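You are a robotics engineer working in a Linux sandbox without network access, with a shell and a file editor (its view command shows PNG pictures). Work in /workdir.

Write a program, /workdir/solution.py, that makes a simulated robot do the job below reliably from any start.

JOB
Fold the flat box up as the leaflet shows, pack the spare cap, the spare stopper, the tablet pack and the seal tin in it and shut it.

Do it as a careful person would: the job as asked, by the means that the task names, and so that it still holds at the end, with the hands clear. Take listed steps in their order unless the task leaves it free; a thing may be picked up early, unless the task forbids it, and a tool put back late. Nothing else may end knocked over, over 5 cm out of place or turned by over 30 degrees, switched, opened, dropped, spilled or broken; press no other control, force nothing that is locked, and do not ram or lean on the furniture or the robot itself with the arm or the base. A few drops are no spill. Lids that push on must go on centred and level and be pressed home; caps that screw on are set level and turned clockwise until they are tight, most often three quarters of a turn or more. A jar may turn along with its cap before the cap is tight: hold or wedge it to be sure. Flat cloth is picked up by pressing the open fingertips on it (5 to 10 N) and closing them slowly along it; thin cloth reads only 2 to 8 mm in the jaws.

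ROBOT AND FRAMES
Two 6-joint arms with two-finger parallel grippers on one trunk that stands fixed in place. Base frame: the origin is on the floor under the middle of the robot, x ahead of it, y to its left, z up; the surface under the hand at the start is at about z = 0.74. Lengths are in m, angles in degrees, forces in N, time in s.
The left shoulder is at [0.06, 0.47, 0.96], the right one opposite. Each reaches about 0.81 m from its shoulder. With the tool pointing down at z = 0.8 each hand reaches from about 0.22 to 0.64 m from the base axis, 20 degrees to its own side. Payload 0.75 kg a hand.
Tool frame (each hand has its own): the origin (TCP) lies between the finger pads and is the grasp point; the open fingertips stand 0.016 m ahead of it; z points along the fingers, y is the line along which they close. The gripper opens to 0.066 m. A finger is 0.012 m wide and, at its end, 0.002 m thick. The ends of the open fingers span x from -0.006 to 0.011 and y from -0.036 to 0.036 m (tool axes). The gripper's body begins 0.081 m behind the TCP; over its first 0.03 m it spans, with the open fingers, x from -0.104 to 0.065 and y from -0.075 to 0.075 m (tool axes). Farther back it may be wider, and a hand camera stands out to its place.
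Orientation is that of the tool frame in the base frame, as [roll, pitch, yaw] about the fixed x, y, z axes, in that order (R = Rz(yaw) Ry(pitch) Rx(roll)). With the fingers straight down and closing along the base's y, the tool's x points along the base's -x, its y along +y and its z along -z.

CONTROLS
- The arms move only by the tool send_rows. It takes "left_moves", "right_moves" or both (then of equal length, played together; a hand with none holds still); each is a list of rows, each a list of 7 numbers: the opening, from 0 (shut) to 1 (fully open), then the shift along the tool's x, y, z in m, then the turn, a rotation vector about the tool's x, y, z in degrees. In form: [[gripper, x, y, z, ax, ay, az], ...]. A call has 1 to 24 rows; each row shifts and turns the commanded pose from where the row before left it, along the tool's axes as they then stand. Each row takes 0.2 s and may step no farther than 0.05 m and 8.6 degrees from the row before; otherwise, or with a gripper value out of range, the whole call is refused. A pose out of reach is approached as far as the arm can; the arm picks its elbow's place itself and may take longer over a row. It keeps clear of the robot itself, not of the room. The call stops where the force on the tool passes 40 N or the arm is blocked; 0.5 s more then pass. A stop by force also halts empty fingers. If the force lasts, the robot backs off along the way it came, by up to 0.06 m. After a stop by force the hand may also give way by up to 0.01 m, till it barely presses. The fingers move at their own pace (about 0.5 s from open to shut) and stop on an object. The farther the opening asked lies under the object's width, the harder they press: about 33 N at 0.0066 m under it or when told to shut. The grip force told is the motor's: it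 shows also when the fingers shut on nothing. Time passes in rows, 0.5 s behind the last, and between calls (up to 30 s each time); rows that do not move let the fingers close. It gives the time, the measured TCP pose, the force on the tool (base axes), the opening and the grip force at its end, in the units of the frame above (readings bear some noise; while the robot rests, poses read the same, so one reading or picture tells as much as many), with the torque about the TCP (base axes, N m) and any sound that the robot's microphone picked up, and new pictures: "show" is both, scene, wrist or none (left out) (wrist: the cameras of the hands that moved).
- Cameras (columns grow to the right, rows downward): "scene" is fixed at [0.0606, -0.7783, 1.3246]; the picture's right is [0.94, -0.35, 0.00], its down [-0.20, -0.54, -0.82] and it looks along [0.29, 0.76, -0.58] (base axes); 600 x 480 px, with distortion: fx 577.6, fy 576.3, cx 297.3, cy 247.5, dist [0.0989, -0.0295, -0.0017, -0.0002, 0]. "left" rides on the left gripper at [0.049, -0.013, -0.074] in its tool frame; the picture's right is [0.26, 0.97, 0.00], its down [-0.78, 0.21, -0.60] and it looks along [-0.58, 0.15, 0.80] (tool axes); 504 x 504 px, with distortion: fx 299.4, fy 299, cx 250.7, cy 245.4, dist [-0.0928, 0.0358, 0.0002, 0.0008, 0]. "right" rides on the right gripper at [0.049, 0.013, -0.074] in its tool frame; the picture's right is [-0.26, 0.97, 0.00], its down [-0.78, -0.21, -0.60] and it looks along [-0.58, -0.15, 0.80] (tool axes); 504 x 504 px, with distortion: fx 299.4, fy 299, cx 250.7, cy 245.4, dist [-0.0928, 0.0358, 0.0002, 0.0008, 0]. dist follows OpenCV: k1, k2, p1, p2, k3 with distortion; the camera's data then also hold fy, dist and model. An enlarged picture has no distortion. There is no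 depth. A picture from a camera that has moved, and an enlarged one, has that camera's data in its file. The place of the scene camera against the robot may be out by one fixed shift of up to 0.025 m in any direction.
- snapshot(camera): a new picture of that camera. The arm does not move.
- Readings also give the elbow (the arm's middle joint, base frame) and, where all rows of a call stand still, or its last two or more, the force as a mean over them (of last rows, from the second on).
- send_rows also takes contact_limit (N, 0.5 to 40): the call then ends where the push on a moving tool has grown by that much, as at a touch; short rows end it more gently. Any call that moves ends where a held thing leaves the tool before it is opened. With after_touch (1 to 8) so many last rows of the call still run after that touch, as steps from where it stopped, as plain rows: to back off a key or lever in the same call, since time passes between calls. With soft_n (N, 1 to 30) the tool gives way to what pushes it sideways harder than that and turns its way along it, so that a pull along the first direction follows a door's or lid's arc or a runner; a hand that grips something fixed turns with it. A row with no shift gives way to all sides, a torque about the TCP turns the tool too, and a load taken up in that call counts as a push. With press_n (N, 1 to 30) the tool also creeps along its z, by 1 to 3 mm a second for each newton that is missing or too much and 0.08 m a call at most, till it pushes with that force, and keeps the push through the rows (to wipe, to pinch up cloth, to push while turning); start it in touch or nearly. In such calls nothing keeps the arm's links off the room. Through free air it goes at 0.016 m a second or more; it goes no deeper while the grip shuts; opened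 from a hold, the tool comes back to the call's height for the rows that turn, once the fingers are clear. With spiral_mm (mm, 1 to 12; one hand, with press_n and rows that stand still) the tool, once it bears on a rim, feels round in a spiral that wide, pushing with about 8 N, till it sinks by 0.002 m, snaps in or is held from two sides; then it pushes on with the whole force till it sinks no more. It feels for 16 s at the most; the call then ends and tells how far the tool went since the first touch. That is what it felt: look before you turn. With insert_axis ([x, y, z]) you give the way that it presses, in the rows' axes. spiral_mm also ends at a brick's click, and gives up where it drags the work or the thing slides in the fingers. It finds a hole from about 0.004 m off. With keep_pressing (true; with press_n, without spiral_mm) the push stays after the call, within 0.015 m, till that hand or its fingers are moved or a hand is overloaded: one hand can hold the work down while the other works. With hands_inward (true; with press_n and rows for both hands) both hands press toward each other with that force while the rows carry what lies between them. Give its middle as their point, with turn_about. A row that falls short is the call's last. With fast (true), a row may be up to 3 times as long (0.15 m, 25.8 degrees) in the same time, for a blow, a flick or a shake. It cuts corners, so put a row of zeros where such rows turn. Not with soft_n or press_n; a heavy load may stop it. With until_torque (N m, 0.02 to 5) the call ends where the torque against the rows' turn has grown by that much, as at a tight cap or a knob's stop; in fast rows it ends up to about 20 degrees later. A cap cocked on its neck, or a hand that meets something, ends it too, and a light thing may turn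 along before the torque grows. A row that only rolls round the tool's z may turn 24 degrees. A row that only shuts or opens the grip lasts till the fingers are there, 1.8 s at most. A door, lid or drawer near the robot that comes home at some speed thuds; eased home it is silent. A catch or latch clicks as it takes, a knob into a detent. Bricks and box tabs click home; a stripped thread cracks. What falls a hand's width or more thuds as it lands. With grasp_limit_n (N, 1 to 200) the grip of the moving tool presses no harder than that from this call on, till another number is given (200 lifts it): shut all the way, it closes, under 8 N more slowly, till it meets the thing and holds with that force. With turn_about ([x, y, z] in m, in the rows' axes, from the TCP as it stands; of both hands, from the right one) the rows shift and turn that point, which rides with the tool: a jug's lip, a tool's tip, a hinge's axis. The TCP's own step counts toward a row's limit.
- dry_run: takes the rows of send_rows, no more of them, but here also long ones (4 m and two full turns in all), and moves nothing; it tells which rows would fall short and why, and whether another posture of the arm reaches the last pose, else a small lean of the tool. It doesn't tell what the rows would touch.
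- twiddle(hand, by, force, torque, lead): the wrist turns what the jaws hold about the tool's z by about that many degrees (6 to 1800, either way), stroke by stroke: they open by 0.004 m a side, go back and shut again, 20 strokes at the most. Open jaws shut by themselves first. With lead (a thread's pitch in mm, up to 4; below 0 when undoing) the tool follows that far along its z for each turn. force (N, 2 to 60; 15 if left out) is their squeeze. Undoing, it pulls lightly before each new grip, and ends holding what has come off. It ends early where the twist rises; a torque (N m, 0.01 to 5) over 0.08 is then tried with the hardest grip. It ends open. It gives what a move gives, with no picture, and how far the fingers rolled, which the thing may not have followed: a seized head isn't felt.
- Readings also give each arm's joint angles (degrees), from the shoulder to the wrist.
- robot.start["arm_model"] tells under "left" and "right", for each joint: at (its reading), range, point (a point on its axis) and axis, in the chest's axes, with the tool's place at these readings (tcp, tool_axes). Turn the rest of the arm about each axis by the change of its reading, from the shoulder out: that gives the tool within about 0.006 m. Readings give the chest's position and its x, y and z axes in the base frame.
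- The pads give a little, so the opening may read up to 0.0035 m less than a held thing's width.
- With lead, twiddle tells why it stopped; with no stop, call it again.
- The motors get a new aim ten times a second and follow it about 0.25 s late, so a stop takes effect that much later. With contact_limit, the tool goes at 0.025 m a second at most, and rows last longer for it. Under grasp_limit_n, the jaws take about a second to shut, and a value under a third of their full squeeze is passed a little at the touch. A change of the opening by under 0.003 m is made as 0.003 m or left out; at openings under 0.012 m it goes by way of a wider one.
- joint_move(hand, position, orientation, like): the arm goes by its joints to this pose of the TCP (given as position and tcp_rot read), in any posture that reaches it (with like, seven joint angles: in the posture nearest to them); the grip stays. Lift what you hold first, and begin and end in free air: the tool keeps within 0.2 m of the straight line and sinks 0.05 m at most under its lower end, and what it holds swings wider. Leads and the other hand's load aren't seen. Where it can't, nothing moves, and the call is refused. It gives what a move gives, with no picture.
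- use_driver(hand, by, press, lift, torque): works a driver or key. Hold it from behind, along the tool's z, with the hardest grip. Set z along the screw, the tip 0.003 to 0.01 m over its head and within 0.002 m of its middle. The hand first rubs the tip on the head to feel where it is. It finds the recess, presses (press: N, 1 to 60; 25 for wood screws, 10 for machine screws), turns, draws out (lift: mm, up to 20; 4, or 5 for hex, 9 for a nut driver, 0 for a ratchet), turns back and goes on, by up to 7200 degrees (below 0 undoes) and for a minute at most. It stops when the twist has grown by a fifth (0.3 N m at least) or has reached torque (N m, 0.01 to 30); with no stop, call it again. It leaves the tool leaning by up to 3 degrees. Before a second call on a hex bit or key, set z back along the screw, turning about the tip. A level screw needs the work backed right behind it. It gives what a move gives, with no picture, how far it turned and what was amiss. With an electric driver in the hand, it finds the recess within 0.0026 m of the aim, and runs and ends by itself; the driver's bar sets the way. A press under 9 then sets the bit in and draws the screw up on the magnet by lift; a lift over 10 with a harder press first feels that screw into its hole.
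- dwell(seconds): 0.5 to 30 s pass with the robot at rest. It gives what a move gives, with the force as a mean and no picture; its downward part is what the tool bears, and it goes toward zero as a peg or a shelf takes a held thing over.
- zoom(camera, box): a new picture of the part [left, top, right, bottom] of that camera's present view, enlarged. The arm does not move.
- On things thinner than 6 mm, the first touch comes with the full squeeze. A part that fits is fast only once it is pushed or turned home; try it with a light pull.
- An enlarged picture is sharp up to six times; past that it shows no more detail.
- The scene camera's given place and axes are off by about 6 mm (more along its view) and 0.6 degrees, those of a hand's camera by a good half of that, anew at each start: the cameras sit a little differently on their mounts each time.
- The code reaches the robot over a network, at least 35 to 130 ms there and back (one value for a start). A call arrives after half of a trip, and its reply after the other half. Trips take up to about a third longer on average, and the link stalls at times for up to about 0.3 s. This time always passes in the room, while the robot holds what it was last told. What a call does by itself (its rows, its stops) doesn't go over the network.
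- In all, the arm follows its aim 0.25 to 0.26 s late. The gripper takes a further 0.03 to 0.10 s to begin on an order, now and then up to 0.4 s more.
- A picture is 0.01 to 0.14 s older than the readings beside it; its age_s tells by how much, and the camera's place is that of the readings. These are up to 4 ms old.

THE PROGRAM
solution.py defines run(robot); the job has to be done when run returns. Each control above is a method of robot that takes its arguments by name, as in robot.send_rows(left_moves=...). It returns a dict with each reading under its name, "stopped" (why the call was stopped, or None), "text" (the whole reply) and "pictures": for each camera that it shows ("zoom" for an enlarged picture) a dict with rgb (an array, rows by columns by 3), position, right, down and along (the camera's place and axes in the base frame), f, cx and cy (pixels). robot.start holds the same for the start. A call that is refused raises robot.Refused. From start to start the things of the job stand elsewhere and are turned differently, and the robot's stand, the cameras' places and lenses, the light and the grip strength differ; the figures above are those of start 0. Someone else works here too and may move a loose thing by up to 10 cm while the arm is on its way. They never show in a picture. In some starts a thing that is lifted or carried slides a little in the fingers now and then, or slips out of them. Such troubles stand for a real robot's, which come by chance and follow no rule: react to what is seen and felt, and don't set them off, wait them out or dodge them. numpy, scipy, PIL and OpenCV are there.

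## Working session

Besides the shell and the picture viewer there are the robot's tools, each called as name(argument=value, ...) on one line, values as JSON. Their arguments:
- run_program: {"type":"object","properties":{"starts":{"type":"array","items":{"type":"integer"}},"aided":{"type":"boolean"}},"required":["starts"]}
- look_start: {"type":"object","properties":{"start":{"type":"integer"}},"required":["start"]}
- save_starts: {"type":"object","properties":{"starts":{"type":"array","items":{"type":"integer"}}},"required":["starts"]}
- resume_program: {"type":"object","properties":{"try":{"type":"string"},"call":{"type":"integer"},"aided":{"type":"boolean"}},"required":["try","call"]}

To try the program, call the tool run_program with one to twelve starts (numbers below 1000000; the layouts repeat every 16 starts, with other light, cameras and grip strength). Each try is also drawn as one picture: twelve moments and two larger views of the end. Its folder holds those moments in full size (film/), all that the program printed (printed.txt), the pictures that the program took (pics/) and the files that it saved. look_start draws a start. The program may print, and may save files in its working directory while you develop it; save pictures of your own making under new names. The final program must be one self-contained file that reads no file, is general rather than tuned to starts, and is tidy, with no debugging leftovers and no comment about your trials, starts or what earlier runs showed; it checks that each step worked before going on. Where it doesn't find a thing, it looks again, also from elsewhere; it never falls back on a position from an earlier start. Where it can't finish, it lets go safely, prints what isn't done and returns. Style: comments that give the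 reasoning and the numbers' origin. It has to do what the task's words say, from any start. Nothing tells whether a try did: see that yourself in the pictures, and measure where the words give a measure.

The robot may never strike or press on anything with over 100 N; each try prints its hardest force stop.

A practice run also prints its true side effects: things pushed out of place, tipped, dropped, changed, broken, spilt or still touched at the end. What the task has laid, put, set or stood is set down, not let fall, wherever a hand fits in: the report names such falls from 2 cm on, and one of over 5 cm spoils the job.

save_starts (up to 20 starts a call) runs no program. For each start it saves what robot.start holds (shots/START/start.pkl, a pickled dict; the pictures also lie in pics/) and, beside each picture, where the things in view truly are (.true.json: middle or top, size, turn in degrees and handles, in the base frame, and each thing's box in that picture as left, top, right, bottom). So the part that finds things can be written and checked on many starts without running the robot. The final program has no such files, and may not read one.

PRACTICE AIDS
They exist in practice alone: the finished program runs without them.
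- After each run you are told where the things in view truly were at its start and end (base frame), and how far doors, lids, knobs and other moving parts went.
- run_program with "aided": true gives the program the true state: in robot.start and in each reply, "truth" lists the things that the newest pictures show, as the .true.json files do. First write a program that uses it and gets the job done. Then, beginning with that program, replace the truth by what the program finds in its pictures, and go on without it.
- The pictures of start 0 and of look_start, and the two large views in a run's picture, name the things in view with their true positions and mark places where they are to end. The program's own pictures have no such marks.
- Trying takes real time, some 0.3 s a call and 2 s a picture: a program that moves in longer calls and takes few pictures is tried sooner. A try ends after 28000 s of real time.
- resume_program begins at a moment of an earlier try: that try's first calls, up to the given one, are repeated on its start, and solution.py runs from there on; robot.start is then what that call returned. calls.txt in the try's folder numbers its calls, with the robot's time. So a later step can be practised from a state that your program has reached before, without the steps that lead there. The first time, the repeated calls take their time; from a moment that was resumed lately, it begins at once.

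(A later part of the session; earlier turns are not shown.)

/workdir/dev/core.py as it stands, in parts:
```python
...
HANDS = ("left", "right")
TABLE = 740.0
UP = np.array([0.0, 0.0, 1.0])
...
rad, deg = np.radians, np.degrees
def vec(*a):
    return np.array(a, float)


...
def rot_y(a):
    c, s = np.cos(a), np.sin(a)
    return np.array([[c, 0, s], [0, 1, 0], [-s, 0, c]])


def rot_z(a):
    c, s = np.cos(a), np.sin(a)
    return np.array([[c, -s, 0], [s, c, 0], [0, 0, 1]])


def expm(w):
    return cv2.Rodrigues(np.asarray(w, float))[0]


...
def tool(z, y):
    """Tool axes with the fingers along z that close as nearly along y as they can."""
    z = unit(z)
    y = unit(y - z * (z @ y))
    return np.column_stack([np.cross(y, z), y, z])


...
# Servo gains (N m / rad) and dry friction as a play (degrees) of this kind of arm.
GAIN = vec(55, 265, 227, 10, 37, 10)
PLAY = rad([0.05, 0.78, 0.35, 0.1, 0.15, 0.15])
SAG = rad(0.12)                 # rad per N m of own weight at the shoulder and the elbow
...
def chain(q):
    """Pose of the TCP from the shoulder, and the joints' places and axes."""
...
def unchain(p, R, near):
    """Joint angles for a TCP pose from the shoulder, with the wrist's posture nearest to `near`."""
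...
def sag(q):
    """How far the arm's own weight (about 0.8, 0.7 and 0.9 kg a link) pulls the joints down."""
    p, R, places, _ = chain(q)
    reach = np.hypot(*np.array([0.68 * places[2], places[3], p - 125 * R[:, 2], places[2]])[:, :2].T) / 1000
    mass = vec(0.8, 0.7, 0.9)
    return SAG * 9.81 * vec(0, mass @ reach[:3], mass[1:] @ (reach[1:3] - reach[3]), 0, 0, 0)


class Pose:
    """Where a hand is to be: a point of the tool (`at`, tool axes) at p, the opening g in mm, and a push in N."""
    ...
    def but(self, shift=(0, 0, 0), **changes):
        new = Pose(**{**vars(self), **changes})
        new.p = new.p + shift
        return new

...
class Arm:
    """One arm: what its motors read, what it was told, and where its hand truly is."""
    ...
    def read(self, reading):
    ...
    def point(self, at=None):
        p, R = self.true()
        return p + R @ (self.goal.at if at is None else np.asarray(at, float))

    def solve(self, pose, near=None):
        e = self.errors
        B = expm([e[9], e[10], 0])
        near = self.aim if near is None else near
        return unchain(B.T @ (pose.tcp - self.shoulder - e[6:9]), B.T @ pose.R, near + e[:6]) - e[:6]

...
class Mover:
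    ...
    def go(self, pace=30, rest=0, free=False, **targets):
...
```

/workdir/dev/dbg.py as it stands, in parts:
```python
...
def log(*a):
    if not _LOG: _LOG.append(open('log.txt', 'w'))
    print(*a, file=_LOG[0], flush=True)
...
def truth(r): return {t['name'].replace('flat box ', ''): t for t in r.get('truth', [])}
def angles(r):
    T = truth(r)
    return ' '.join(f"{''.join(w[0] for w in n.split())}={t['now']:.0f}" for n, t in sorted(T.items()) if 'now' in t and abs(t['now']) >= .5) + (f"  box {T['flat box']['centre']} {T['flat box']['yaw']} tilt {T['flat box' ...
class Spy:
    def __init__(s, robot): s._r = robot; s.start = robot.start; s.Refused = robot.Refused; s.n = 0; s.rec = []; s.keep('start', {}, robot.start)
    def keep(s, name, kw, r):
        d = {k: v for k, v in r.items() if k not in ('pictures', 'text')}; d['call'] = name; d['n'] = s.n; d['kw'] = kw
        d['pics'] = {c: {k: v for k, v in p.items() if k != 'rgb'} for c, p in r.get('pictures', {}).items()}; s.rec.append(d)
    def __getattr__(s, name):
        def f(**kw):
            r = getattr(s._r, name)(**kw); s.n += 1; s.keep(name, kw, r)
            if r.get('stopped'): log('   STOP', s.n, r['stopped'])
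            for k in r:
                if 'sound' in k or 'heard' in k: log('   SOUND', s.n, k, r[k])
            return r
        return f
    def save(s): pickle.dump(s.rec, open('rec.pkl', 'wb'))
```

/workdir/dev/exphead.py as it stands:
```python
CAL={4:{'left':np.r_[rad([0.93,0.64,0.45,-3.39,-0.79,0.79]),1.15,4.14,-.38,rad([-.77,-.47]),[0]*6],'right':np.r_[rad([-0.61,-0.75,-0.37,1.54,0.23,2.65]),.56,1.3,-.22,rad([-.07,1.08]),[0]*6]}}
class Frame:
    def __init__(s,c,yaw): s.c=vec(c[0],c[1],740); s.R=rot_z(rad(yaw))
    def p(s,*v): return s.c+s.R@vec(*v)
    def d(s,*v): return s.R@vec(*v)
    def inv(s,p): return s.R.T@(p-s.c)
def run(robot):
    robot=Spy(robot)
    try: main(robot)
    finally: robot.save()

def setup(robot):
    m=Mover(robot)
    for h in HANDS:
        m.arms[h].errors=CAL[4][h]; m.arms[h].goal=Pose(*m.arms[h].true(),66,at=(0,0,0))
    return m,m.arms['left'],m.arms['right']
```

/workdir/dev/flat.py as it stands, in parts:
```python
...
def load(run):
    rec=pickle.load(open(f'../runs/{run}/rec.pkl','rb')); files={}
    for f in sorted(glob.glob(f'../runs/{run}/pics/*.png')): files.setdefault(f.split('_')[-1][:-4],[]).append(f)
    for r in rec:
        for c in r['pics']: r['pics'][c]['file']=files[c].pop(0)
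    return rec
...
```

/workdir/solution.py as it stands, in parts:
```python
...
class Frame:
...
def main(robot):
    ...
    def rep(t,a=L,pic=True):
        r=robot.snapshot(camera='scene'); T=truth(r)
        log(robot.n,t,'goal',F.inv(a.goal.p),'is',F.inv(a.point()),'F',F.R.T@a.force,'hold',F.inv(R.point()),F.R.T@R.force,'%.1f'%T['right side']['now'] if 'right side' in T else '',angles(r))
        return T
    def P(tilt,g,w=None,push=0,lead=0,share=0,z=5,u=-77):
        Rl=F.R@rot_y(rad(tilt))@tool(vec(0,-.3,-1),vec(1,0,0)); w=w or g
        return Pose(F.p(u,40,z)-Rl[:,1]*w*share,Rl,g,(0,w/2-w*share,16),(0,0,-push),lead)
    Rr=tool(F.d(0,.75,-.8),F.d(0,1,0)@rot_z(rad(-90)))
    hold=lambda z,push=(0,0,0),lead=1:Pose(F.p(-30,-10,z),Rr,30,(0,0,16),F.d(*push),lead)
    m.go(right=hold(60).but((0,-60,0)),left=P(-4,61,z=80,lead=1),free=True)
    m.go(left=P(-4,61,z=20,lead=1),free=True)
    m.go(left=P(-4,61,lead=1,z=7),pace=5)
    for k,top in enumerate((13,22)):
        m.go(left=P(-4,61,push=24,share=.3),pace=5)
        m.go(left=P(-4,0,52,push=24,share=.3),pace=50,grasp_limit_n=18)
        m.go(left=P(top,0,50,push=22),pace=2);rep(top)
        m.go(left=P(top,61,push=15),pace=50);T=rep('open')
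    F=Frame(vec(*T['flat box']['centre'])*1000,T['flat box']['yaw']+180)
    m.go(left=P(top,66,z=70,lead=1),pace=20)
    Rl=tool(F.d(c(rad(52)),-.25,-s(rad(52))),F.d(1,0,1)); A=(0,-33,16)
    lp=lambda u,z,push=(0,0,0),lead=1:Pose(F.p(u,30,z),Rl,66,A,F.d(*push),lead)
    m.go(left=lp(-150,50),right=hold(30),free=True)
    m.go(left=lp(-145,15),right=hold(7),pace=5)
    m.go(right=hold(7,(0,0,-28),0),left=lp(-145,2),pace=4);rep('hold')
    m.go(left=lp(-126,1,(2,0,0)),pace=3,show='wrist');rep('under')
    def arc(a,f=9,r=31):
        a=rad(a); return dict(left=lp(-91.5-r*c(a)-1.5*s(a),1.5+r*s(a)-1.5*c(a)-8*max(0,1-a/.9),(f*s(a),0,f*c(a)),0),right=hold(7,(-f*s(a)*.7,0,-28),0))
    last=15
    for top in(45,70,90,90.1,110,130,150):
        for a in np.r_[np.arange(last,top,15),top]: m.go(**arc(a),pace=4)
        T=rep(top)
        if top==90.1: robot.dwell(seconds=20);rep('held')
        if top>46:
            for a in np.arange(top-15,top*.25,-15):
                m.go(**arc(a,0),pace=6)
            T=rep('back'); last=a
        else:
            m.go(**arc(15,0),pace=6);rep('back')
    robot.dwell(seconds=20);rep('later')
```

```bash
cd /workdir/dev
cat > ident.py <<'E'
import sys; sys.path.insert(0,'.')
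from core import *
import pickle
np.set_printoptions(precision=2,suppress=True,linewidth=170)
def data(run,stop_after=True):
    rec=pickle.load(open(f'../runs/{run}/rec.pkl','rb')); out=[]
    for h in HANDS:
        a=Arm(h,rec[0]); p,R=a.told; qc=a.q.copy(); qp=a.q.copy()
        for r in rec[1:]:
            if r['call']!='send_rows': continue
            rows=r['kw'].get(h+'_moves')
            if r.get('stopped'): break
            a.read(r)
            if not rows: continue
            for w in rows: p=p+R@np.array(w[1:4])*1000; R=R@expm(rad(w[4:7]))
            qc=unchain(p,R,a.q); P,RR,pl,ax=chain(a.q)
            J=np.c_[np.cross(ax,P-pl)/1000,ax]; W=np.r_[r[h+'_contact_force'],r[h+'_wrist_torque']]
            out.append(dict(h=h,n=r['n'],q=a.q.copy(),e=qc-a.q,tau=J@W,dq=a.q-qp,W=W)); qp=a.q.copy()
    return out
if __name__=='__main__':
    for d in data(sys.argv[1]): print(d['h'][0],d['n'],'e',deg(d['e']+sag(d['q'])),'tau',-d['tau'],'K',(-d['tau']/(d['e']+sag(d['q']))).round())
E
python3 ident.py 015_start4
```

```text
l 1 e [-0.26  0.43  0.2   0.25  0.19 -0.5 ] tau [ 0.17  1.56  1.38 -0.04  0.31 -0.05] K [-38. 209. 396.  -8.  93.   6.]
l 2 e [-0.16  0.55  0.34 -0.09  0.18 -0.19] tau [ 0.12  2.03  1.59 -0.05  0.39 -0.07] K [-42. 214. 265.  28. 127.  21.]
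l 3 e [-0.13  0.61  0.11 -0.32  0.27 -0.01] tau [-0.07  2.02  0.89 -0.04 -0.08 -0.04] K [ 32. 189. 450.   6. -18. 238.]
l 4 e [-0.44  2.74  1.51  0.74  1.83  1.25] tau [-0.43 12.3   9.97  0.54  3.14  0.29] K [ 55. 257. 378.  42.  98.  13.]
l 5 e [ 0.49  2.99  1.09  0.17  1.27 -0.02] tau [ 0.2  14.53  7.98  0.09  1.71  0.1 ] K [  23.  279.  421.   31.   77. -314.]
l 6 e [1.59 2.81 0.89 0.83 0.18 0.32] tau [ 2.35 10.92  2.75  0.99 -1.64  0.11] K [  85.  223.  178.   69. -510.   19.]
l 8 e [ 1.01  1.63  1.13  0.23 -0.57 -0.13] tau [0.68 9.54 5.37 0.74 0.38 0.02] K [ 38. 336. 272. 187. -38.  -7.]
l 10 e [ 0.24  2.71  1.88  0.91  0.06 -1.9 ] tau [ 0.12 15.69  9.73  0.56  1.8  -0.04] K [  29.  332.  296.   35. 1744.    1.]
l 11 e [ 0.61  2.99  1.13  0.47  0.86 -1.24] tau [ 0.95 13.46  5.87 -0.05  0.61 -0.07] K [ 90. 258. 298.  -6.  41.   3.]
l 12 e [2.89 3.09 0.68 1.27 0.06 0.68] tau [ 3.89 11.57  2.67  1.76 -2.6   0.1 ] K [   77.   215.   225.    79. -2657.     8.]
l 14 e [ 2.03  1.91  0.75  0.69 -0.4   0.16] tau [ 2.22  9.76  4.59  1.47 -0.72  0.  ] K [ 63. 292. 350. 123. 104.   1.]
l 16 e [-0.09 -0.88 -0.63 -0.44  0.37 -0.29] tau [ 0.13 -2.27 -1.15 -0.42  0.24 -0.04] K [-81. 147. 105.  55.  37.   8.]
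l 17 e [-0.11  0.64  0.26  0.13  0.84  0.25] tau [-0.16  0.98  0.95 -0.19  0.26  0.05] K [ 83.  88. 213. -85.  18.  11.]
l 18 e [ 0.15  0.65 -0.63 -0.43  0.05  0.46] tau [-0.63  0.86 -1.32  0.36 -1.13  0.09] K [ -239.    75.   120.   -48. -1239.    11.]
l 19 e [ 0.07  0.7  -0.63 -0.56 -0.03  0.55] tau [-0.37  0.63 -1.27  0.38 -0.92  0.07] K [-310.   52.  116.  -39. 1985.    7.]
l 21 e [ 1.79  0.67 -0.86 -0.58  0.31  1.01] tau [ 1.44  0.8  -2.33  0.77 -0.74  0.05] K [  46.   69.  155.  -76. -136.    3.]
r 1 e [-0.09  0.24 -0.07  0.07  0.12  0.42] tau [-1.61 -0.13 -2.42  0.52 -1.31  0.06] K [1067.  -31. 2092.  435. -640.    8.]
r 17 e [ 0.05  0.47 -0.36 -0.12 -0.36  0.73] tau [-0.47  0.32 -2.24  0.39 -1.59 -0.03] K [-510.   39.  358. -185.  252.   -3.]
r 18 e [ 0.06  0.55 -0.22 -0.25 -0.19  0.61] tau [-1.33  1.08 -1.61  0.3  -1.68  0.07] K [-1361.   113.   426.   -68.   499.     6.]
r 19 e [-1.51  4.23  3.1  -4.67 -0.34 -2.22] tau [-1.39 22.52 14.55 -4.69  0.04 -0.79] K [ 53. 305. 269.  57.  -7.  20.]
```

```bash
cd /workdir/dev; sed -i 's/GAIN = vec(55, 265, 227, 10, 37, 10)/GAIN = vec(65, 280, 290, 55, 70, 15)/' core.py
python3 - <<'E'
s=open('dbg.py').read()
s=s.replace("if r.get('stopped'): log('   STOP', s.n, r['stopped'])","if r.get('stopped'):\n                log('   STOP', s.n, r['stopped'][:110]); s.stops = s.__dict__.get('stops', 0) + 1\n                if s.stops > MAXSTOPS: raise Quit()")
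s=s.replace("class Spy:","MAXSTOPS = 0\nclass Quit(BaseException): pass\nclass Spy:")
open('dbg.py','w').write(s)
s=open('exphead.py').read()
s=s.replace("    finally: robot.save()","    except Quit: pass\n    except Exception:\n        import traceback; log(traceback.format_exc()[-900:])\n    finally: robot.save()")
open('exphead.py','w').write(s)
E
cat > exp.py <<'E'
def main(robot):
    m,L,R=setup(robot)
    rng=np.random.default_rng(0)
    spots={'left':vec(400,110,743),'right':vec(430,-150,743)}
    for lean in((0,0),(0,.7),(.55,.3),(-.5,.3),(.3,.5)):
        def P(h,z,push=(0,0,0),lead=1,turn=(0,0,0)):
            s=m.arms[h].side; Rr=expm(rad(turn))@tool(vec(lean[0],-s*lean[1],-1),vec(1,0,0)*s if lean[1] else vec(0,1,0))
            return Pose(spots[h]+z*UP,Rr,0,push=push,lead=lead)
        m.go(**{h:P(h,70) for h in HANDS},free=True)
        m.go(**{h:P(h,20) for h in HANDS},free=True)
        m.go(**{h:P(h,4) for h in HANDS},pace=6)
        for k in range(9):
            f=vec(*rng.uniform(-3,3,2),-rng.uniform(8,22)); t=rng.uniform(-3,3,3)*(k>4)
            m.go(**{h:P(h,4,f,0,t) for h in HANDS},pace=6)
            log(robot.n,f,'L',L.force,L.point()-spots['left'],'R',R.force,R.point()-spots['right'])
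        m.go(**{h:P(h,70) for h in HANDS})
E
cat core.py dbg.py exphead.py exp.py > ../solution.py
```

```text
(no output)
```

run_program(starts=[4])

```text
start 4: the program ran to its end; ended at 84 s after 65 calls; force stops 0; side effects: none; picture: runs/016_start4/film.png
truly, at the start (base frame, m): flat box middle [0.441, 0.005, 0.741], turned -173.0 degrees; spare cap middle [0.39, 0.353, 0.752], turned 129.0 degrees; flat box inside top [0.442, 0.003, 0.743], turned -173.0 degrees; spare stopper middle [0.501, 0.221, 0.753], turned 144.0 degrees; tablet pack middle [0.339, -0.312, 0.75], turned -94.0 degrees; seal tin middle [0.435, -0.375, 0.749], turned -31.0 degrees; flat box wall top middle [0.426, 0.125, 0.741], turned to -0.0 degrees (shut 90.0, open 0.0); flat box inner wall middle [0.423, 0.149, 0.741], turned to 0.0 degrees (shut 90.0, open 0.0); flat box front wall middle [0.429, 0.1, 0.741], turned to -0.0 degrees (shut 90.0, open 0.0); flat box right front ear middle [0.317, 0.088, 0.741], turned to -0.0 degrees (shut 90.0, open 0.0); flat box right back ear middle [0.341, -0.103, 0.741], turned to 0.0 degrees (shut 90.0, open 0.0); flat box left front ear middle [0.541, 0.116, 0.741], turned to -0.0 degrees (shut 90.0, open 0.0); flat box right side middle [0.329, -0.009, 0.741], turned to 0.0 degrees (shut 90.0, open 0.0); flat box right lid wing middle [0.363, -0.195, 0.741], turned to 0.0 degrees (shut 90.0, open 0.0); flat box back wall middle [0.453, -0.09, 0.741], turned to -0.0 degrees (shut 90.0, open 0.0); flat box left side middle [0.554, 0.019, 0.741], turned to 0.0 degrees (shut 90.0, open 0.0)
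truly, at the end (base frame, m): flat box middle [0.436, 0.009, 0.742], turned -174.0 degrees; spare cap middle [0.39, 0.353, 0.752], turned 129.0 degrees; flat box inside top [0.436, 0.008, 0.743], turned -174.0 degrees; spare stopper middle [0.501, 0.221, 0.753], turned 144.0 degrees; tablet pack middle [0.339, -0.312, 0.75], turned -94.0 degrees; seal tin middle [0.435, -0.375, 0.749], turned -31.0 degrees; flat box wall top middle [0.424, 0.129, 0.742], turned to 0.4 degrees (shut 90.0, open 0.0); flat box front wall middle [0.426, 0.105, 0.742], turned to -0.0 degrees (shut 90.0, open 0.0); flat box lid middle [0.456, -0.176, 0.741], turned to 0.0 degrees (shut 90.0, open 0.0); flat box inner wall middle [0.421, 0.154, 0.742], turned to -0.0 degrees (shut 90.0, open 0.0); flat box right lid wing middle [0.353, -0.189, 0.742], turned to 0.1 degrees (shut 90.0, open 0.0); flat box back wall middle [0.446, -0.086, 0.742], turned to -0.0 degrees (shut 90.0, open 0.0); flat box right front ear middle [0.314, 0.095, 0.742], turned to 0.0 degrees (shut 90.0, open 0.0); flat box right back ear middle [0.334, -0.097, 0.742], turned to 0.0 degrees (shut 90.0, open 0.0); flat box lid flap middle [0.465, -0.261, 0.742], turned to 0.0 degrees (shut 90.0, open 0.0); flat box left lid wing middle [0.559, -0.168, 0.742], turned to 0.0 degrees (shut 90.0, open 0.0)
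truly, parts that move: flat box wall top turns from 90 (shut) to 0 (open) degrees: -0 at the start, -0 to 0.4 on the way, 0.4 at the end; flat box inner wall turns from 90 (shut) to 0 (open) degrees: 0 at the start, 0 to 0 on the way, -0 at the end; flat box front wall turns from 90 (shut) to 0 (open) degrees: -0 at the start, -0.1 to -0 on the way, -0 at the end; flat box right front ear turns from 90 (shut) to 0 (open) degrees: -0 at the start, -0 to -0 on the way, 0 at the end; flat box right back ear turns from 90 (shut) to 0 (open) degrees: 0 at the start, 0 to 0 on the way, 0 at the end; flat box left front ear turns from 90 (shut) to 0 (open) degrees: -0 at the start, -0 to -0 on the way, -0 at the end; flat box right side turns from 90 (shut) to 0 (open) degrees: 0 at the start, 0 to 0 on the way, 0 at the end; flat box right lid wing turns from 90 (shut) to 0 (open) degrees: 0 at the start, 0 to 0.1 on the way, 0.1 at the end
```

```bash
cd /workdir; cat $(ls -d runs/* | tail -1)/log.txt | awk 'NR%3==1'
```

```text
4 [ 0.8 -1.4 -8.6] L [ 3.3 -2.8  2.4] [-0.4 -1.2  1.6] R [-4.7 -2.5  1.6] [ 2.2 -6.1  0.5]
7 [-1.2 -0.5 -8.4] L [ 7.1 -5.6  4.1] [-1.3  1.1 -0.8] R [-4.8 -6.3  2.8] [ 1.  -6.5 -1. ]
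10 [ -0.1   2.3 -21.1] L [ 2.9 -5.5 17.5] [-1.3  3.2 -1.3] R [-5.  -9.4 16.4] [ 1.8 -5.4 -1.1]
17 [ -1.   -2.1 -14.3] L [ 4.2 -1.4  9.2] [-0.3 -1.4  4.2] R [3.  3.5 9.3] [ 2.3 -0.2  4.3]
20 [ -0.4   2.7 -15. ] L [-1.4 -3.5 11.6] [-0.9 -0.5  4. ] R [ 2.1 -1.9 10.6] [2.  0.2 4.2]
23 [ 2.6  2.8 -8.2] L [-8.6  3.2  7.9] [3.6 4.7 3.8] R [-6.5 -2.6  3.9] [1.1 1.4 4.6]
30 [ -2.8   1.4 -16.6] L [ 1.6 -1.2 10. ] [-1.5  0.4  1.5] R [ 0.7 -1.6  9.2] [-3.4  2.1  1.7]
33 [ 2.3 -1.6 -9.7] L [-1.1  0.7  3.6] [-1.3  0.2  1.5] R [-3.9  2.   5.4] [-2.7  1.7  1.8]
36 [-0.6  2.5 -8.6] L [-1.9  2.1  5.5] [1.9 6.3 1.9] R [1.7 0.  0.9] [-1.3  3.4  2.3]
43 [ -0.1   2.9 -18.9] L [-1.7  0.3 14.6] [2.9 1.9 1.4] R [ 1.4 -1.5 16. ] [0.1 1.8 1.8]
46 [  2.2  -1.5 -10. ] L [-6.2  6.3  7.5] [3.3 1.7 1.5] R [-7.1 -0.5  8.4] [0.3 1.9 2. ]
49 [  2.9   0.5 -12.5] L [-12.    6.1   9.8] [3.4 1.5 1.8] R [-10.9  -4.6   8.8] [1.  1.7 1.8]
56 [  2.2  -0.2 -20.8] L [-0.5 -2.4 11.6] [-0.8 -0.4  2.9] R [-1.8  1.4 14.3] [-0.9 -0.6  2.9]
59 [ -2.4   0.5 -10.8] L [ 5.8 -1.6  5.6] [-1.1 -0.   3. ] R [ 1.8 -2.2  9.9] [-0.9 -0.5  2.9]
62 [  3.    1.7 -14.8] L [-7.7  2.6 15.5] [-2.1  1.1  2.8] R [-3.1  0.2  7.2] [-1.6  0.8  3. ]
```

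```bash
cd /workdir/dev; cat > ident2.py <<'E'
from ident import *
D=data('016_start4')
for h in HANDS:
    d=[x for x in D if x['h']==h]
    q=np.array([x['q'] for x in d]); e=np.array([x['e'] for x in d]); tau=-np.array([x['tau'] for x in d]); S=np.array([sag(x) for x in q])
    # unknown start offset of the command (6 dof in task space) + gains + gravity
    rows=[]
    from scipy.optimize import least_squares
    Js=[]
    for x in q:
        P,RR,pl,ax=chain(x); Js.append(np.linalg.inv(np.c_[np.cross(ax,P-pl)/1000,ax].T))
    Js=np.array(Js)
    def G(x):
        P,RR,pl,ax=chain(x); return np.cross(P-125*RR[:,2]-pl,[0,0,-9.81*.9])[:,None,:]@ax[:,:,None]/1000
    g=np.array([G(x)[:,0,0] for x in q]); g[:,1:3]=S[:,1:3]/SAG
    def res(z):
        K=z[:6]; off=Js@np.r_[z[6:9]/1000,0,0,0]
        return (K*(e+off)+z[9:15]*g-tau).ravel()
    z=least_squares(res,np.r_[GAIN,0,0,0,np.zeros(6)],loss='soft_l1',f_scale=.3).x
    r=res(z).reshape(-1,6)
    print(h,'K',z[:6],'off',z[6:9],'grav',z[9:15],'rms',r.std(0),'tau sd',tau.std(0))
    print(np.c_[[x['n'] for x in d],r][:26:2])
E
python3 ident2.py
```

```text
left K [ 73.34 228.27 238.57   9.28  29.77   0.54] off [ 1.42  0.11 -3.53] grav [-2613.99     0.23     0.94     1.38     4.33     0.  ] rms [0.41 1.74 1.07 0.39 0.81 0.07] tau sd [0.89 3.36 2.47 0.48 1.04 0.07]
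[[ 1.   -0.23  0.63  1.22 -0.05 -0.38 -0.04]
 [ 3.    0.63  0.16  0.87  0.12 -0.31 -0.05]
 [ 5.    0.1   0.36  0.34 -0.26 -0.13 -0.06]
 [ 7.   -0.01 -2.38 -3.04  0.36 -1.51  0.03]
 [ 9.    0.74  3.17  0.13  0.09  1.69 -0.02]
 [11.    0.29  2.77  0.45  0.12  1.8   0.  ]
 [13.   -0.16 -0.54 -0.04 -0.19  0.22 -0.04]
 [15.    0.3   1.64  0.26  0.31  0.2   0.08]
 [17.    0.1  -0.17 -1.6  -0.38 -0.68 -0.05]
 [19.   -0.07  0.16  0.26 -0.45 -0.34 -0.06]
 [21.   -0.11 -0.82  0.25 -0.42  0.85 -0.01]
 [23.   -0.31  1.11  1.97  0.22  1.17 -0.01]
 [25.    0.62 -2.59 -0.05 -0.24 -0.3   0.04]]
right K [ 72.24 186.21 252.75  11.89  15.46   1.08] off [ 0.87 -0.05 -3.62] grav [-35855.55      0.27      0.57      1.96      4.59      0.  ] rms [0.43 1.67 0.87 0.39 0.92 0.07] tau sd [0.99 3.01 2.26 0.51 1.07 0.07]
[[ 1.    0.02  4.24  0.01  0.31  2.18  0.05]
 [ 3.   -0.41  1.09 -0.14  0.04  0.05 -0.  ]
 [ 5.   -0.38  0.1  -1.02 -0.24  0.55  0.05]
 [ 7.   -0.07  1.72  2.09 -0.17  1.24 -0.02]
 [ 9.    0.18 -2.9  -0.56  0.07 -1.05 -0.11]
 [11.   -0.09 -3.53 -1.03 -0.04 -0.72  0.01]
 [13.   -0.49 -1.89 -1.75  0.04 -1.69  0.09]
 [15.   -0.18  0.58  1.19 -0.31 -0.2  -0.04]
 [17.   -0.07 -0.83 -0.51  0.5  -0.48  0.  ]
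 [19.    0.11 -1.71 -0.86  0.32 -0.8  -0.01]
 [21.   -0.65 -1.12  0.04  0.35  0.43  0.02]
 [23.    0.48  2.22  0.17 -0.57  0.38  0.03]
 [25.    0.74  1.41 -0.04 -0.42  0.31  0.03]]
```

```bash
cd /workdir/dev; cat > ident3.py <<'E'
from ident import *
from scipy.optimize import least_squares
D=data('016_start4')+data('015_start4')
for h in HANDS:
    d=[x for x in D if x['h']==h]
    q=np.array([x['q'] for x in d]); e=np.array([x['e'] for x in d]); W=np.array([x['W'] for x in d]); S=np.array([sag(x) for x in q])
    J=[];g=[]
    for x in q:
        P,RR,pl,ax=chain(x); J.append(np.c_[np.cross(ax,P-pl)/1000,ax]); g.append((np.cross(P-125*RR[:,2]-pl,[0,0,-9.81*.9])*ax).sum(1)/1000)
    J=np.array(J); g=np.array(g); g[:,1:3]=S[:,1:3]/SAG; g[:,0]=0
    Ji=np.linalg.inv(J.transpose(0,2,1))
    for name in('full','pos','damp'):
        def res(z):
            tau=z[:6]*(e+Ji@np.r_[z[6:9]/1000,0,0,0])+z[9:15]*g
            if name=='full': w=np.linalg.solve(J,-tau[...,None])[...,0]
            if name=='pos': w=(np.linalg.pinv(J[:,:,:3])@-tau[...,None])[...,0]
            if name=='damp': w=np.linalg.solve(J.transpose(0,2,1)@J+np.diag([z[15]**2]*3+[z[16]**2]*3),-(J.transpose(0,2,1)@tau[...,None]))[...,0]
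            return (w[:,:3]-W[:,:3]).ravel(),w
        z=least_squares(lambda z:res(z)[0],np.r_[55,265,227,10,37,10,0,0,0,np.zeros(6),.03,.1],loss='soft_l1',f_scale=1).x
        r,w=res(z); print(h,name,'K',z[:6],'off',z[6:9],'grav',z[9:15],z[15:],'rms',r.reshape(-1,3).std(0))
        if name=='full': print('   torque rms',(w[:,3:]-W[:,3:]).std(0),W[:,3:].std(0))
E
python3 ident3.py
```

```text
left full K [ 44.38 163.9  124.87  -5.21 -39.66   1.24] off [1.25 2.96 0.69] grav [-3464.83     0.6      0.31     2.93     2.94     0.  ] [0.03 0.1 ] rms [2.78 2.62 3.87]
   torque rms [0.84 0.93 0.46] [0.14 0.23 0.12]
left pos K [  36.09  250.02  235.29  157.46  169.42 2544.93] off [ 8.36 -2.86  1.38] grav [-889.71    0.19    2.67    0.77   -2.94    0.  ] [0.03 0.1 ] rms [2.4  2.15 2.91]
left damp K [ 70.39 335.71 311.17  27.57 365.06  -8.8 ] off [ 0.87  2.69 -5.68] grav [1625.8     0.14   -0.02    3.21    0.44 -120.21] [0.21 1.15] rms [2.23 2.14 2.48]
right full K [ 52.36 142.6  125.49  -4.29  -1.24   4.12] off [ 1.33 -0.72 -1.88] grav [-44.35   0.4    0.59   2.73   2.43   0.  ] [0.03 0.1 ] rms [2.1  1.56 3.2 ]
   torque rms [0.91 0.86 0.47] [0.13 0.23 0.13]
right pos K [   69.99   181.27   198.65    67.01    31.83 -1294.57] off [ 0.66 -0.4  -2.28] grav [356.33   0.37   0.35   3.96   6.41   0.  ] [0.03 0.1 ] rms [2.49 1.68 3.44]
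right damp K [135.6  503.49 589.66  16.04 313.07  32.08] off [ 2.79  1.11 -5.93] grav [24871.19    -0.2      2.97     2.35     5.27  1303.67] [0.35 0.68] rms [2.2  1.52 2.45]
```

```bash
cd /workdir/dev
sed -i 's/GAIN = vec(65, 280, 290, 55, 70, 15)/GAIN = vec(70, 265, 250, 55, 70, 15)/' core.py
python3 - <<'E'
s=open('../runs/015_start4/solution.py').read()
s=s[s.index('def main(robot)'):]
s=s.replace('-28)','-26)').replace("for a in np.r_[np.arange(last,top,15),top]: m.go(**arc(a),pace=4)","way(np.r_[np.arange(last,top,15),top],9,4)")
s=s.replace("    last=15\n","    def way(As,f,pace): m.go(left=[arc(a,f)['left'] for a in As],right=[arc(a,f)['right'] for a in As],pace=pace)\n    last=15\n")
s=s[:s.index("        if top>46")]+"        last=max(10,top-60); way(np.r_[np.arange(top-10,last,-15),last],0,6);rep('back')\n    robot.dwell(seconds=20);rep('later')\n"
s=s.replace("enumerate((13,22))","enumerate((16,24))")
open('exp.py','w').write(s)
E
cat core.py dbg.py exphead.py exp.py > ../solution.py
```

```text
(no output)
```

run_program(starts=[4], aided=true)

```text
start 4: the program ran to its end; ended at 121 s after 54 calls; force stops 0; side effects: sp box is still touched; sp box right side is still touched; picture: runs/017_start4/film.png
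truly, at the start (base frame, m): flat box middle [0.441, 0.005, 0.741], turned -173.0 degrees; spare cap middle [0.39, 0.353, 0.752], turned 129.0 degrees; flat box inside top [0.442, 0.003, 0.743], turned -173.0 degrees; spare stopper middle [0.501, 0.221, 0.753], turned 144.0 degrees; tablet pack middle [0.339, -0.312, 0.75], turned -94.0 degrees; seal tin middle [0.435, -0.375, 0.749], turned -31.0 degrees; flat box wall top middle [0.426, 0.125, 0.741], turned to -0.0 degrees (shut 90.0, open 0.0); flat box inner wall middle [0.423, 0.149, 0.741], turned to 0.0 degrees (shut 90.0, open 0.0); flat box front wall middle [0.429, 0.1, 0.741], turned to -0.0 degrees (shut 90.0, open 0.0); flat box right front ear middle [0.317, 0.088, 0.741], turned to -0.0 degrees (shut 90.0, open 0.0); flat box right back ear middle [0.341, -0.103, 0.741], turned to 0.0 degrees (shut 90.0, open 0.0); flat box left front ear middle [0.541, 0.116, 0.741], turned to -0.0 degrees (shut 90.0, open 0.0); flat box right side middle [0.329, -0.009, 0.741], turned to 0.0 degrees (shut 90.0, open 0.0); flat box right lid wing middle [0.363, -0.195, 0.741], turned to 0.0 degrees (shut 90.0, open 0.0); flat box back wall middle [0.453, -0.09, 0.741], turned to -0.0 degrees (shut 90.0, open 0.0); flat box left side middle [0.554, 0.019, 0.741], turned to 0.0 degrees (shut 90.0, open 0.0)
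truly, at the end (base frame, m): flat box middle [0.441, 0.003, 0.741], turned -174.0 degrees; spare cap middle [0.39, 0.353, 0.752], turned 129.0 degrees; flat box inside top [0.441, 0.001, 0.743], turned -174.0 degrees; spare stopper middle [0.501, 0.221, 0.753], turned 144.0 degrees; tablet pack middle [0.339, -0.312, 0.75], turned -94.0 degrees; seal tin middle [0.435, -0.375, 0.749], turned -31.0 degrees; flat box right side middle [0.346, -0.007, 0.763], turned to 78.0 degrees (shut 90.0, open 0.0); flat box right front ear middle [0.336, 0.09, 0.763], turned to 0.0 degrees (shut 90.0, open 0.0); flat box back wall middle [0.451, -0.093, 0.741], turned to 0.0 degrees (shut 90.0, open 0.0); flat box right back ear middle [0.356, -0.102, 0.762], turned to 0.0 degrees (shut 90.0, open 0.0); flat box front wall middle [0.431, 0.098, 0.742], turned to 0.0 degrees (shut 90.0, open 0.0); flat box wall top middle [0.429, 0.123, 0.742], turned to -0.0 degrees (shut 90.0, open 0.0); flat box left side middle [0.554, 0.014, 0.742], turned to 0.0 degrees (shut 90.0, open 0.0); flat box inner wall middle [0.426, 0.147, 0.742], turned to -0.0 degrees (shut 90.0, open 0.0); flat box left back ear middle [0.563, -0.08, 0.742], turned to 0.0 degrees (shut 90.0, open 0.0); flat box lid middle [0.461, -0.183, 0.742], turned to -0.0 degrees (shut 90.0, open 0.0)
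truly, parts that move: flat box wall top turns from 90 (shut) to 0 (open) degrees: -0 at the start, -0 to -0 on the way, -0 at the end; flat box inner wall turns from 90 (shut) to 0 (open) degrees: 0 at the start, 0 to 0 on the way, -0 at the end; flat box front wall turns from 90 (shut) to 0 (open) degrees: -0 at the start, -0 to -0 on the way, 0 at the end; flat box right front ear turns from 90 (shut) to 0 (open) degrees: -0 at the start, -0 to -0 on the way, 0 at the end; flat box right back ear turns from 90 (shut) to 0 (open) degrees: 0 at the start, 0 to 0 on the way, 0 at the end; flat box left front ear turns from 90 (shut) to 0 (open) degrees: -0 at the start, -0 to -0 on the way, -0 at the end; flat box right side turns from 90 (shut) to 0 (open) degrees: 0 at the start, 0 to 112.7 on the way, 78 at the end; flat box right lid wing turns from 90 (shut) to 0 (open) degrees: 0 at the start, 0 to 0 on the way, 0 at the end
```

```bash
cd /workdir; cat $(ls -d runs/* | tail -1)/log.txt
```

```text
7 16 goal [-77.  40.   5.] is [-90.6  39.2   3.6] F [-5.9  6.  20.2] hold [-36.3 -68.8  56.6] [-5.4 -2.2  2.7] 19.2 rs=19  box [0.438, 0.005, 0.742] -172.0 tilt 0
9 open goal [-77.  40.   5.] is [-90.6  37.6   4.3] F [-1.  -3.  19.3] hold [-36.1 -68.8  56.6] [-4.5 -1.3  3. ] 3.5 rs=4  box [0.441, 0.003, 0.742] -172.0 tilt 0
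13 24 goal [-77.  40.   5.] is [-94.   38.1   3.4] F [-8.2  7.2 23.6] hold [-35.6 -68.7  56.7] [-2.7 -1.4  1.5] 30.6 rs=31  box [0.436, 0.004, 0.742] -172.0 tilt 0
15 open goal [-77.  40.   5.] is [-92.1  36.8   4.5] F [-2.3 -1.  17. ] hold [-35.5 -68.7  56.6] [-2.8 -1.3  2. ] 10.1 rs=10  box [0.438, 0.003, 0.742] -172.0 tilt 0
20 hold goal [-145.   30.    2.] is [-145.    31.3    2.7] F [-2.3  9.1  5.5] hold [-29.1  -9.9   8.3] [-0.   0.7 25.1] 10.1 rs=10  box [0.44, 0.005, 0.741] -172.0 tilt 0
22 under goal [-126.   30.    1.] is [-132.2   28.3    2.8] F [-3.3  4.7  2.9] hold [-29.1  -9.9   8.1] [-0.5 -0.7 25.3] 10.1 rs=10  box [0.44, 0.005, 0.741] -172.0 tilt 0
24 45 goal [-114.5   30.    21.3] is [-111.6   31.3   19.2] F [-5.3 -3.5 -8. ] hold [-29.2 -10.    8.1] [ 2.3  0.2 24. ] 42.9 rs=43  box [0.44, 0.005, 0.741] -172.0 tilt 0
26 back goal [-122.3   30.    -1. ] is [-121.6   28.2    5.6] F [-1.2  3.5  2.9] hold [-29.2  -9.9   8.1] [ 2.   2.6 26.2] 19.2 rs=19  box [0.44, 0.005, 0.741] -172.0 tilt 0
28 70 goal [-103.5   30.    30.1] is [-102.4   33.5   22.8] F [-6.3 -4.9 -8.9] hold [-29.3 -10.    8.1] [10.4  3.1 24.9] 61.4 rs=61  box [0.44, 0.005, 0.741] -173.0 tilt 0
30 back goal [-122.3   30.    -1. ] is [-119.2   25.5    7.5] F [-0.7 -1.9  3.9] hold [-29.4  -9.9   8.2] [ 6.   2.7 26.1] 29.1 rs=29  box [0.44, 0.005, 0.741] -173.0 tilt 0
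32 90 goal [-93.   30.   32.5] is [-86.8  35.8  25.4] F [-6.9 -1.5 -5.6] hold [-29.5  -9.9   8.1] [11.1  3.2 25.8] 101.5 rs=102  box [0.44, 0.005, 0.741] -173.0 tilt 0
34 back goal [-119.1   30.    12.4] is [-115.8   25.4   21. ] F [ 1.  -1.6  2.8] hold [-29.5  -9.8   8.3] [-1.1 -0.4 27.8] 51.3 rs=51  box [0.44, 0.005, 0.741] -173.0 tilt 0
36 90.1 goal [-92.9  30.   32.5] is [-81.1  39.7  26.5] F [-7.2  0.6 -3.1] hold [-29.7 -10.    8.1] [13.3  3.1 25.1] 110.6 rs=111  box [0.44, 0.005, 0.741] -173.0 tilt 0
38 held goal [-92.9  30.   32.5] is [-81.1  39.7  26.5] F [-7.2  0.6 -3.1] hold [-29.7 -10.    8.1] [13.3  3.1 25.1] 110.9 rs=111  box [0.44, 0.004, 0.741] -173.0 tilt 0
40 back goal [-119.1   30.    12.4] is [-116.4   24.6   21.2] F [ 0.2 -2.2  2.8] hold [-30.2 -10.2   8.1] [ 0.6  0.6 27.7] 65.2 rs=65  box [0.44, 0.004, 0.741] -173.0 tilt 0
42 110 goal [-82.3  30.   31.1] is [-79.7  36.1  29.8] F [-11.6   7.5   3.4] hold [-30.3 -10.5   8. ] [ 6.3  0.6 25.4] 111.2 rs=111  box [0.44, 0.004, 0.741] -173.0 tilt 0
44 back goal [-112.6   30.    24. ] is [-109.6   25.8   28.1] F [ 1.2 -4.1 -1.2] hold [-30.4 -10.3   8.1] [-2.5 -1.8 28.9] 65.3 rs=65  box [0.44, 0.004, 0.741] -173.0 tilt 0
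46 130 goal [-72.7  30.   26.2] is [-79.3  30.3  28.8] F [-13.9  11.6  11.3] hold [-30.2 -11.    7.9] [ 1.5 -2.  24.8] 111.9 rs=112  box [0.44, 0.003, 0.741] -173.0 tilt 0
48 back goal [-103.5   30.    30.1] is [-102.4   30.3   23.8] F [  2.5 -10.2  -6.8] hold [-30.3 -10.8   8.1] [-0.5 -1.2 28. ] 65.6 rs=66  box [0.44, 0.003, 0.741] -173.0 tilt 0
50 150 goal [-65.4  30.   18.3] is [-83.1  26.3  16.8] F [-13.5   9.3  11.2] hold [-29.8 -11.3   8. ] [ 3.5 -0.4 26. ] 112.7 rs=113  box [0.441, 0.003, 0.741] -174.0 tilt 0
52 back goal [-93.   30.   32.5] is [-94.1  27.8  25.2] F [  1.1 -11.   -7.9] hold [-29.7 -11.2   8.1] [-1.3 -1.2 29.1] 78.3 rs=78  box [0.441, 0.003, 0.741] -174.0 tilt 0
54 later goal [-93.   30.   32.5] is [-94.1  27.8  25.2] F [  1.1 -11.   -7.9] hold [-29.7 -11.2   8.1] [-1.3 -1.2 29.1] 78.0 rs=78  box [0.441, 0.003, 0.741] -174.0 tilt 0
```

```bash
cd /workdir/dev
cat > box.py <<'E'

# ----------------------------------------------------------------------------------------------
# The box.  Its frame: origin on the table under the middle of the base, u along the front wall
# (away from the robot), v toward the front wall, z up.  Points of a panel are named by their
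# place in the flat blank.
# ----------------------------------------------------------------------------------------------
CARD = 3.0
NEAR, FAR = -1, 1
# Each panel: its parent, the direction that leads away from its crease, the crease's distance from the middle.
CREASES = {"front": ("base", (0, 1), 74.2), "top": ("front", (0, 1), 117.2), "inner": ("top", (0, 1), 124.0),
           "back": ("base", (0, -1), 74.1), "lid": ("back", (0, -1), 117.0), "flap": ("lid", (0, -1), 254.9)}
for _s in (NEAR, FAR):
    CREASES["side", _s] = ("base", (_s, 0), 91.5)
    CREASES["front ear", _s] = (("side", _s), (0, 1), 70.8)
    CREASES["back ear", _s] = (("side", _s), (0, -1), 70.8)
    CREASES["wing", _s] = ("lid", (_s, 0), 86.9)


class Box:
    """Where the box lies and how far each crease is bent (degrees)."""

    def __init__(self, centre, yaw, angles=()):
        self.centre, self.yaw = vec(centre[0], centre[1], TABLE), float(yaw)
        self.angles = {**dict.fromkeys(CREASES, 0.0), **dict(angles)}

    def bent(self, angles):
        return Box(self.centre, self.yaw, {**self.angles, **angles})

    def frame(self, panel="base"):
        """(R, t) that takes the flat blank's points of this panel to the robot's base frame."""
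        if panel == "base":
            return rot_z(rad(self.yaw)), self.centre
        parent, out, distance = CREASES[panel]
        R, t = self.frame(parent)
        hinge = vec(out[0] * distance, out[1] * distance, CARD / 2)
        turn = expm(rad(self.angles[panel]) * vec(out[1], -out[0], 0))
        return R @ turn, t + R @ (hinge - turn @ hinge)

    def at(self, u, v, z=0.0, panel="base"):
        R, t = self.frame(panel)
        return t + R @ vec(u, v, z)

    def way(self, u, v, z=0.0, panel="base"):
        return self.frame(panel)[0] @ vec(u, v, z)

    def local(self, p):
        return rot_z(rad(self.yaw)).T @ (p - self.centre)
E
cat >> exphead.py <<'E'
TN={'front wall':'front','wall top':'top','inner wall':'inner','back wall':'back','lid':'lid','lid flap':'flap'}
for _s,_n in((FAR,'left'),(NEAR,'right')):
    TN.update({_n+' side':('side',_s),_n+' front ear':('front ear',_s),_n+' back ear':('back ear',_s),_n+' lid wing':('wing',_s)})
def true_box(r,old=None):
    T=truth(r); b=T.get('flat box')
    ang=dict(old.angles) if old else {}
    ang.update({TN[n]:t['now'] for n,t in T.items() if n in TN})
    return Box(vec(*b['centre'])*1000,b['yaw']%360-180,ang) if b else old.bent(ang)
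E
cat > exp.py <<'E'
def main(robot):
    m,L,R=setup(robot)
    F=Frame([441,5],7); s,c=np.sin,np.cos
    def rep(t,a=L,pic=True):
        r=robot.snapshot(camera='scene'); T=truth(r)
        log(robot.n,t,'goal',F.inv(a.goal.p),'is',F.inv(a.point()),'F',F.R.T@a.force,angles(r))
        return r
    def P(tilt,g,w=None,push=0,lead=0,share=0,z=5,u=-77):
        Rl=F.R@rot_y(rad(tilt))@tool(vec(0,-.3,-1),vec(1,0,0)); w=w or g
        return Pose(F.p(u,40,z)-Rl[:,1]*w*share,Rl,g,(0,w/2-w*share,16),(0,0,-push),lead)
    Rr=tool(F.d(0,.75,-.8),F.d(0,1,0)@rot_z(rad(-90)))
    hold=lambda z,push=(0,0,0),lead=1:Pose(F.p(25,-10,z),Rr,30,(0,0,16),F.d(*push),lead)
    m.go(right=hold(60).but((0,-60,0)),left=P(-4,61,z=80,lead=1),free=True)
    m.go(left=P(-4,61,z=20,lead=1),free=True)
    m.go(left=P(-4,61,lead=1,z=7),pace=5)
    for k,top in enumerate((16,24)):
        m.go(left=P(-4,61,push=24,share=.3),pace=5)
        m.go(left=P(-4,0,52,push=24,share=.3),pace=50,grasp_limit_n=18)
        m.go(left=P(top,0,50,push=22),pace=2);rep(top)
        m.go(left=P(top,61,push=15),pace=50);r=rep('open')
    B=true_box(r); F=Frame(B.centre,B.yaw)
    m.go(left=P(top,66,z=70,lead=1),pace=20)
    Rl=tool(F.d(c(rad(52)),-.25,-s(rad(52))),F.d(1,0,1)); A=(0,-33,16)
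    lp=lambda u,z,push=(0,0,0),lead=1:Pose(F.p(u,30,z),Rl,66,A,F.d(*push),lead)
    m.go(left=lp(-150,50),right=hold(30),free=True)
    m.go(left=lp(-145,15),right=hold(7),pace=5)
    m.go(right=hold(7,(0,0,-26),0),left=lp(-145,2),pace=4)
    m.go(left=lp(-126,1,(2,0,0)),pace=3)
    def arc(a,f=9,r=30):
        a=rad(a); return dict(left=lp(-91.5-r*c(a)-1.5*s(a),1.5+r*s(a)-1.5*c(a)-8*max(0,1-a/.9),(f*s(a),0,f*c(a)),1),right=hold(7,(-f*s(a)*.7,0,-26),0))
    def way(As,f,pace): m.go(left=[arc(a,f)['left'] for a in As],right=[arc(a,f)['right'] for a in As],pace=pace)
    last=15
    for top,wait in((110,0),(130,0),(130,4),(130,25),(150,0),(150,10)):
        way(np.r_[np.arange(last,top,15),top],5,5);rep(top)
        if wait: robot.dwell(seconds=wait);rep('held')
        last=50; way(np.r_[np.arange(top-10,last,-15),last],0,8);r=rep('back')
    robot.dwell(seconds=30);r=rep('later')
    B=true_box(r,B); ear=('front ear',NEAR)
    m.go(left=lp(-130,80))
    Re=tool(F.d(.15,-.3,-1),F.d(1,0,0))
    def ep(a,f=0,z=0):
        b=B.bent({ear:a}); return Pose(b.at(-113,112,-4,ear)+z*UP,Re,0,push=b.way(0,0,f,ear))
    m.go(left=[ep(-15,z=50),ep(-15)],pace=15)
    last=0
    for top in(45,90,130,150):
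        m.go(left=[ep(a,1) for a in np.r_[np.arange(last,top,15),top]],pace=6);rep(top)
        last=top*.2; m.go(left=[ep(a) for a in np.r_[np.arange(top,last,-15),last]],pace=8);rep('back')
E
cat core.py box.py dbg.py exphead.py exp.py > ../solution.py
```

```text
(no output)
```

run_program(starts=[4], aided=true)

```text
start 4: the program ran to its end; ended at 144 s after 55 calls; force stops 1, the hardest at 40 N; side effects: sp box is still touched; sp box right front ear is still touched; picture: runs/018_start4/film.png
truly, at the start (base frame, m): flat box middle [0.441, 0.005, 0.741], turned -173.0 degrees; spare cap middle [0.39, 0.353, 0.752], turned 129.0 degrees; flat box inside top [0.442, 0.003, 0.743], turned -173.0 degrees; spare stopper middle [0.501, 0.221, 0.753], turned 144.0 degrees; tablet pack middle [0.339, -0.312, 0.75], turned -94.0 degrees; seal tin middle [0.435, -0.375, 0.749], turned -31.0 degrees; flat box wall top middle [0.426, 0.125, 0.741], turned to -0.0 degrees (shut 90.0, open 0.0); flat box inner wall middle [0.423, 0.149, 0.741], turned to 0.0 degrees (shut 90.0, open 0.0); flat box front wall middle [0.429, 0.1, 0.741], turned to -0.0 degrees (shut 90.0, open 0.0); flat box right front ear middle [0.317, 0.088, 0.741], turned to -0.0 degrees (shut 90.0, open 0.0); flat box right back ear middle [0.341, -0.103, 0.741], turned to 0.0 degrees (shut 90.0, open 0.0); flat box left front ear middle [0.541, 0.116, 0.741], turned to -0.0 degrees (shut 90.0, open 0.0); flat box right side middle [0.329, -0.009, 0.741], turned to 0.0 degrees (shut 90.0, open 0.0); flat box right lid wing middle [0.363, -0.195, 0.741], turned to 0.0 degrees (shut 90.0, open 0.0); flat box back wall middle [0.453, -0.09, 0.741], turned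 to -0.0 degrees (shut 90.0, open 0.0); flat box left side middle [0.554, 0.019, 0.741], turned to 0.0 degrees (shut 90.0, open 0.0)
truly, at the end (base frame, m): flat box middle [0.445, 0.001, 0.742], turned -171.0 degrees; spare cap middle [0.39, 0.353, 0.752], turned 129.0 degrees; flat box inside top [0.445, -0.001, 0.743], turned -171.0 degrees; spare stopper middle [0.501, 0.221, 0.753], turned 144.0 degrees; tablet pack middle [0.339, -0.312, 0.75], turned -94.0 degrees; seal tin middle [0.435, -0.375, 0.749], turned -31.0 degrees; flat box right front ear middle [0.329, 0.081, 0.761], turned to -16.2 degrees (shut 90.0, open 0.0); flat box back wall middle [0.46, -0.094, 0.742], turned to -0.2 degrees (shut 90.0, open 0.0); flat box left side middle [0.557, 0.018, 0.742], turned to 0.0 degrees (shut 90.0, open 0.0); flat box left back ear middle [0.571, -0.076, 0.742], turned to 0.0 degrees (shut 90.0, open 0.0); flat box right side middle [0.351, -0.014, 0.763], turned to 79.7 degrees (shut 90.0, open 0.0); flat box front wall middle [0.43, 0.096, 0.741], turned to 0.1 degrees (shut 90.0, open 0.0); flat box wall top middle [0.427, 0.12, 0.742], turned to -0.0 degrees (shut 90.0, open 0.0); flat box inner wall middle [0.423, 0.144, 0.742], turned to -0.0 degrees (shut 90.0, open 0.0); flat box right back ear middle [0.351, -0.105, 0.76], turned to -34.4 degrees (shut 90.0, open 0.0); flat box left front ear middle [0.542, 0.115, 0.742], turned to 0.1 degrees (shut 90.0, open 0.0)
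truly, parts that move: flat box wall top turns from 90 (shut) to 0 (open) degrees: -0 at the start, -0 to -0 on the way, -0 at the end; flat box inner wall turns from 90 (shut) to 0 (open) degrees: 0 at the start, 0 to 0 on the way, -0 at the end; flat box front wall turns from 90 (shut) to 0 (open) degrees: -0 at the start, -0 to 0.1 on the way, 0.1 at the end; flat box right front ear turns from 90 (shut) to 0 (open) degrees: -0 at the start, -55.5 to -0 on the way, -16.2 at the end; flat box right back ear turns from 90 (shut) to 0 (open) degrees: 0 at the start, -55.4 to 0 on the way, -34.4 at the end; flat box left front ear turns from 90 (shut) to 0 (open) degrees: -0 at the start, -0 to 0.1 on the way, 0.1 at the end; flat box right side turns from 90 (shut) to 0 (open) degrees: 0 at the start, 0 to 153.5 on the way, 79.7 at the end; flat box right lid wing turns from 90 (shut) to 0 (open) degrees: 0 at the start, 0 to 0 on the way, 0 at the end
```

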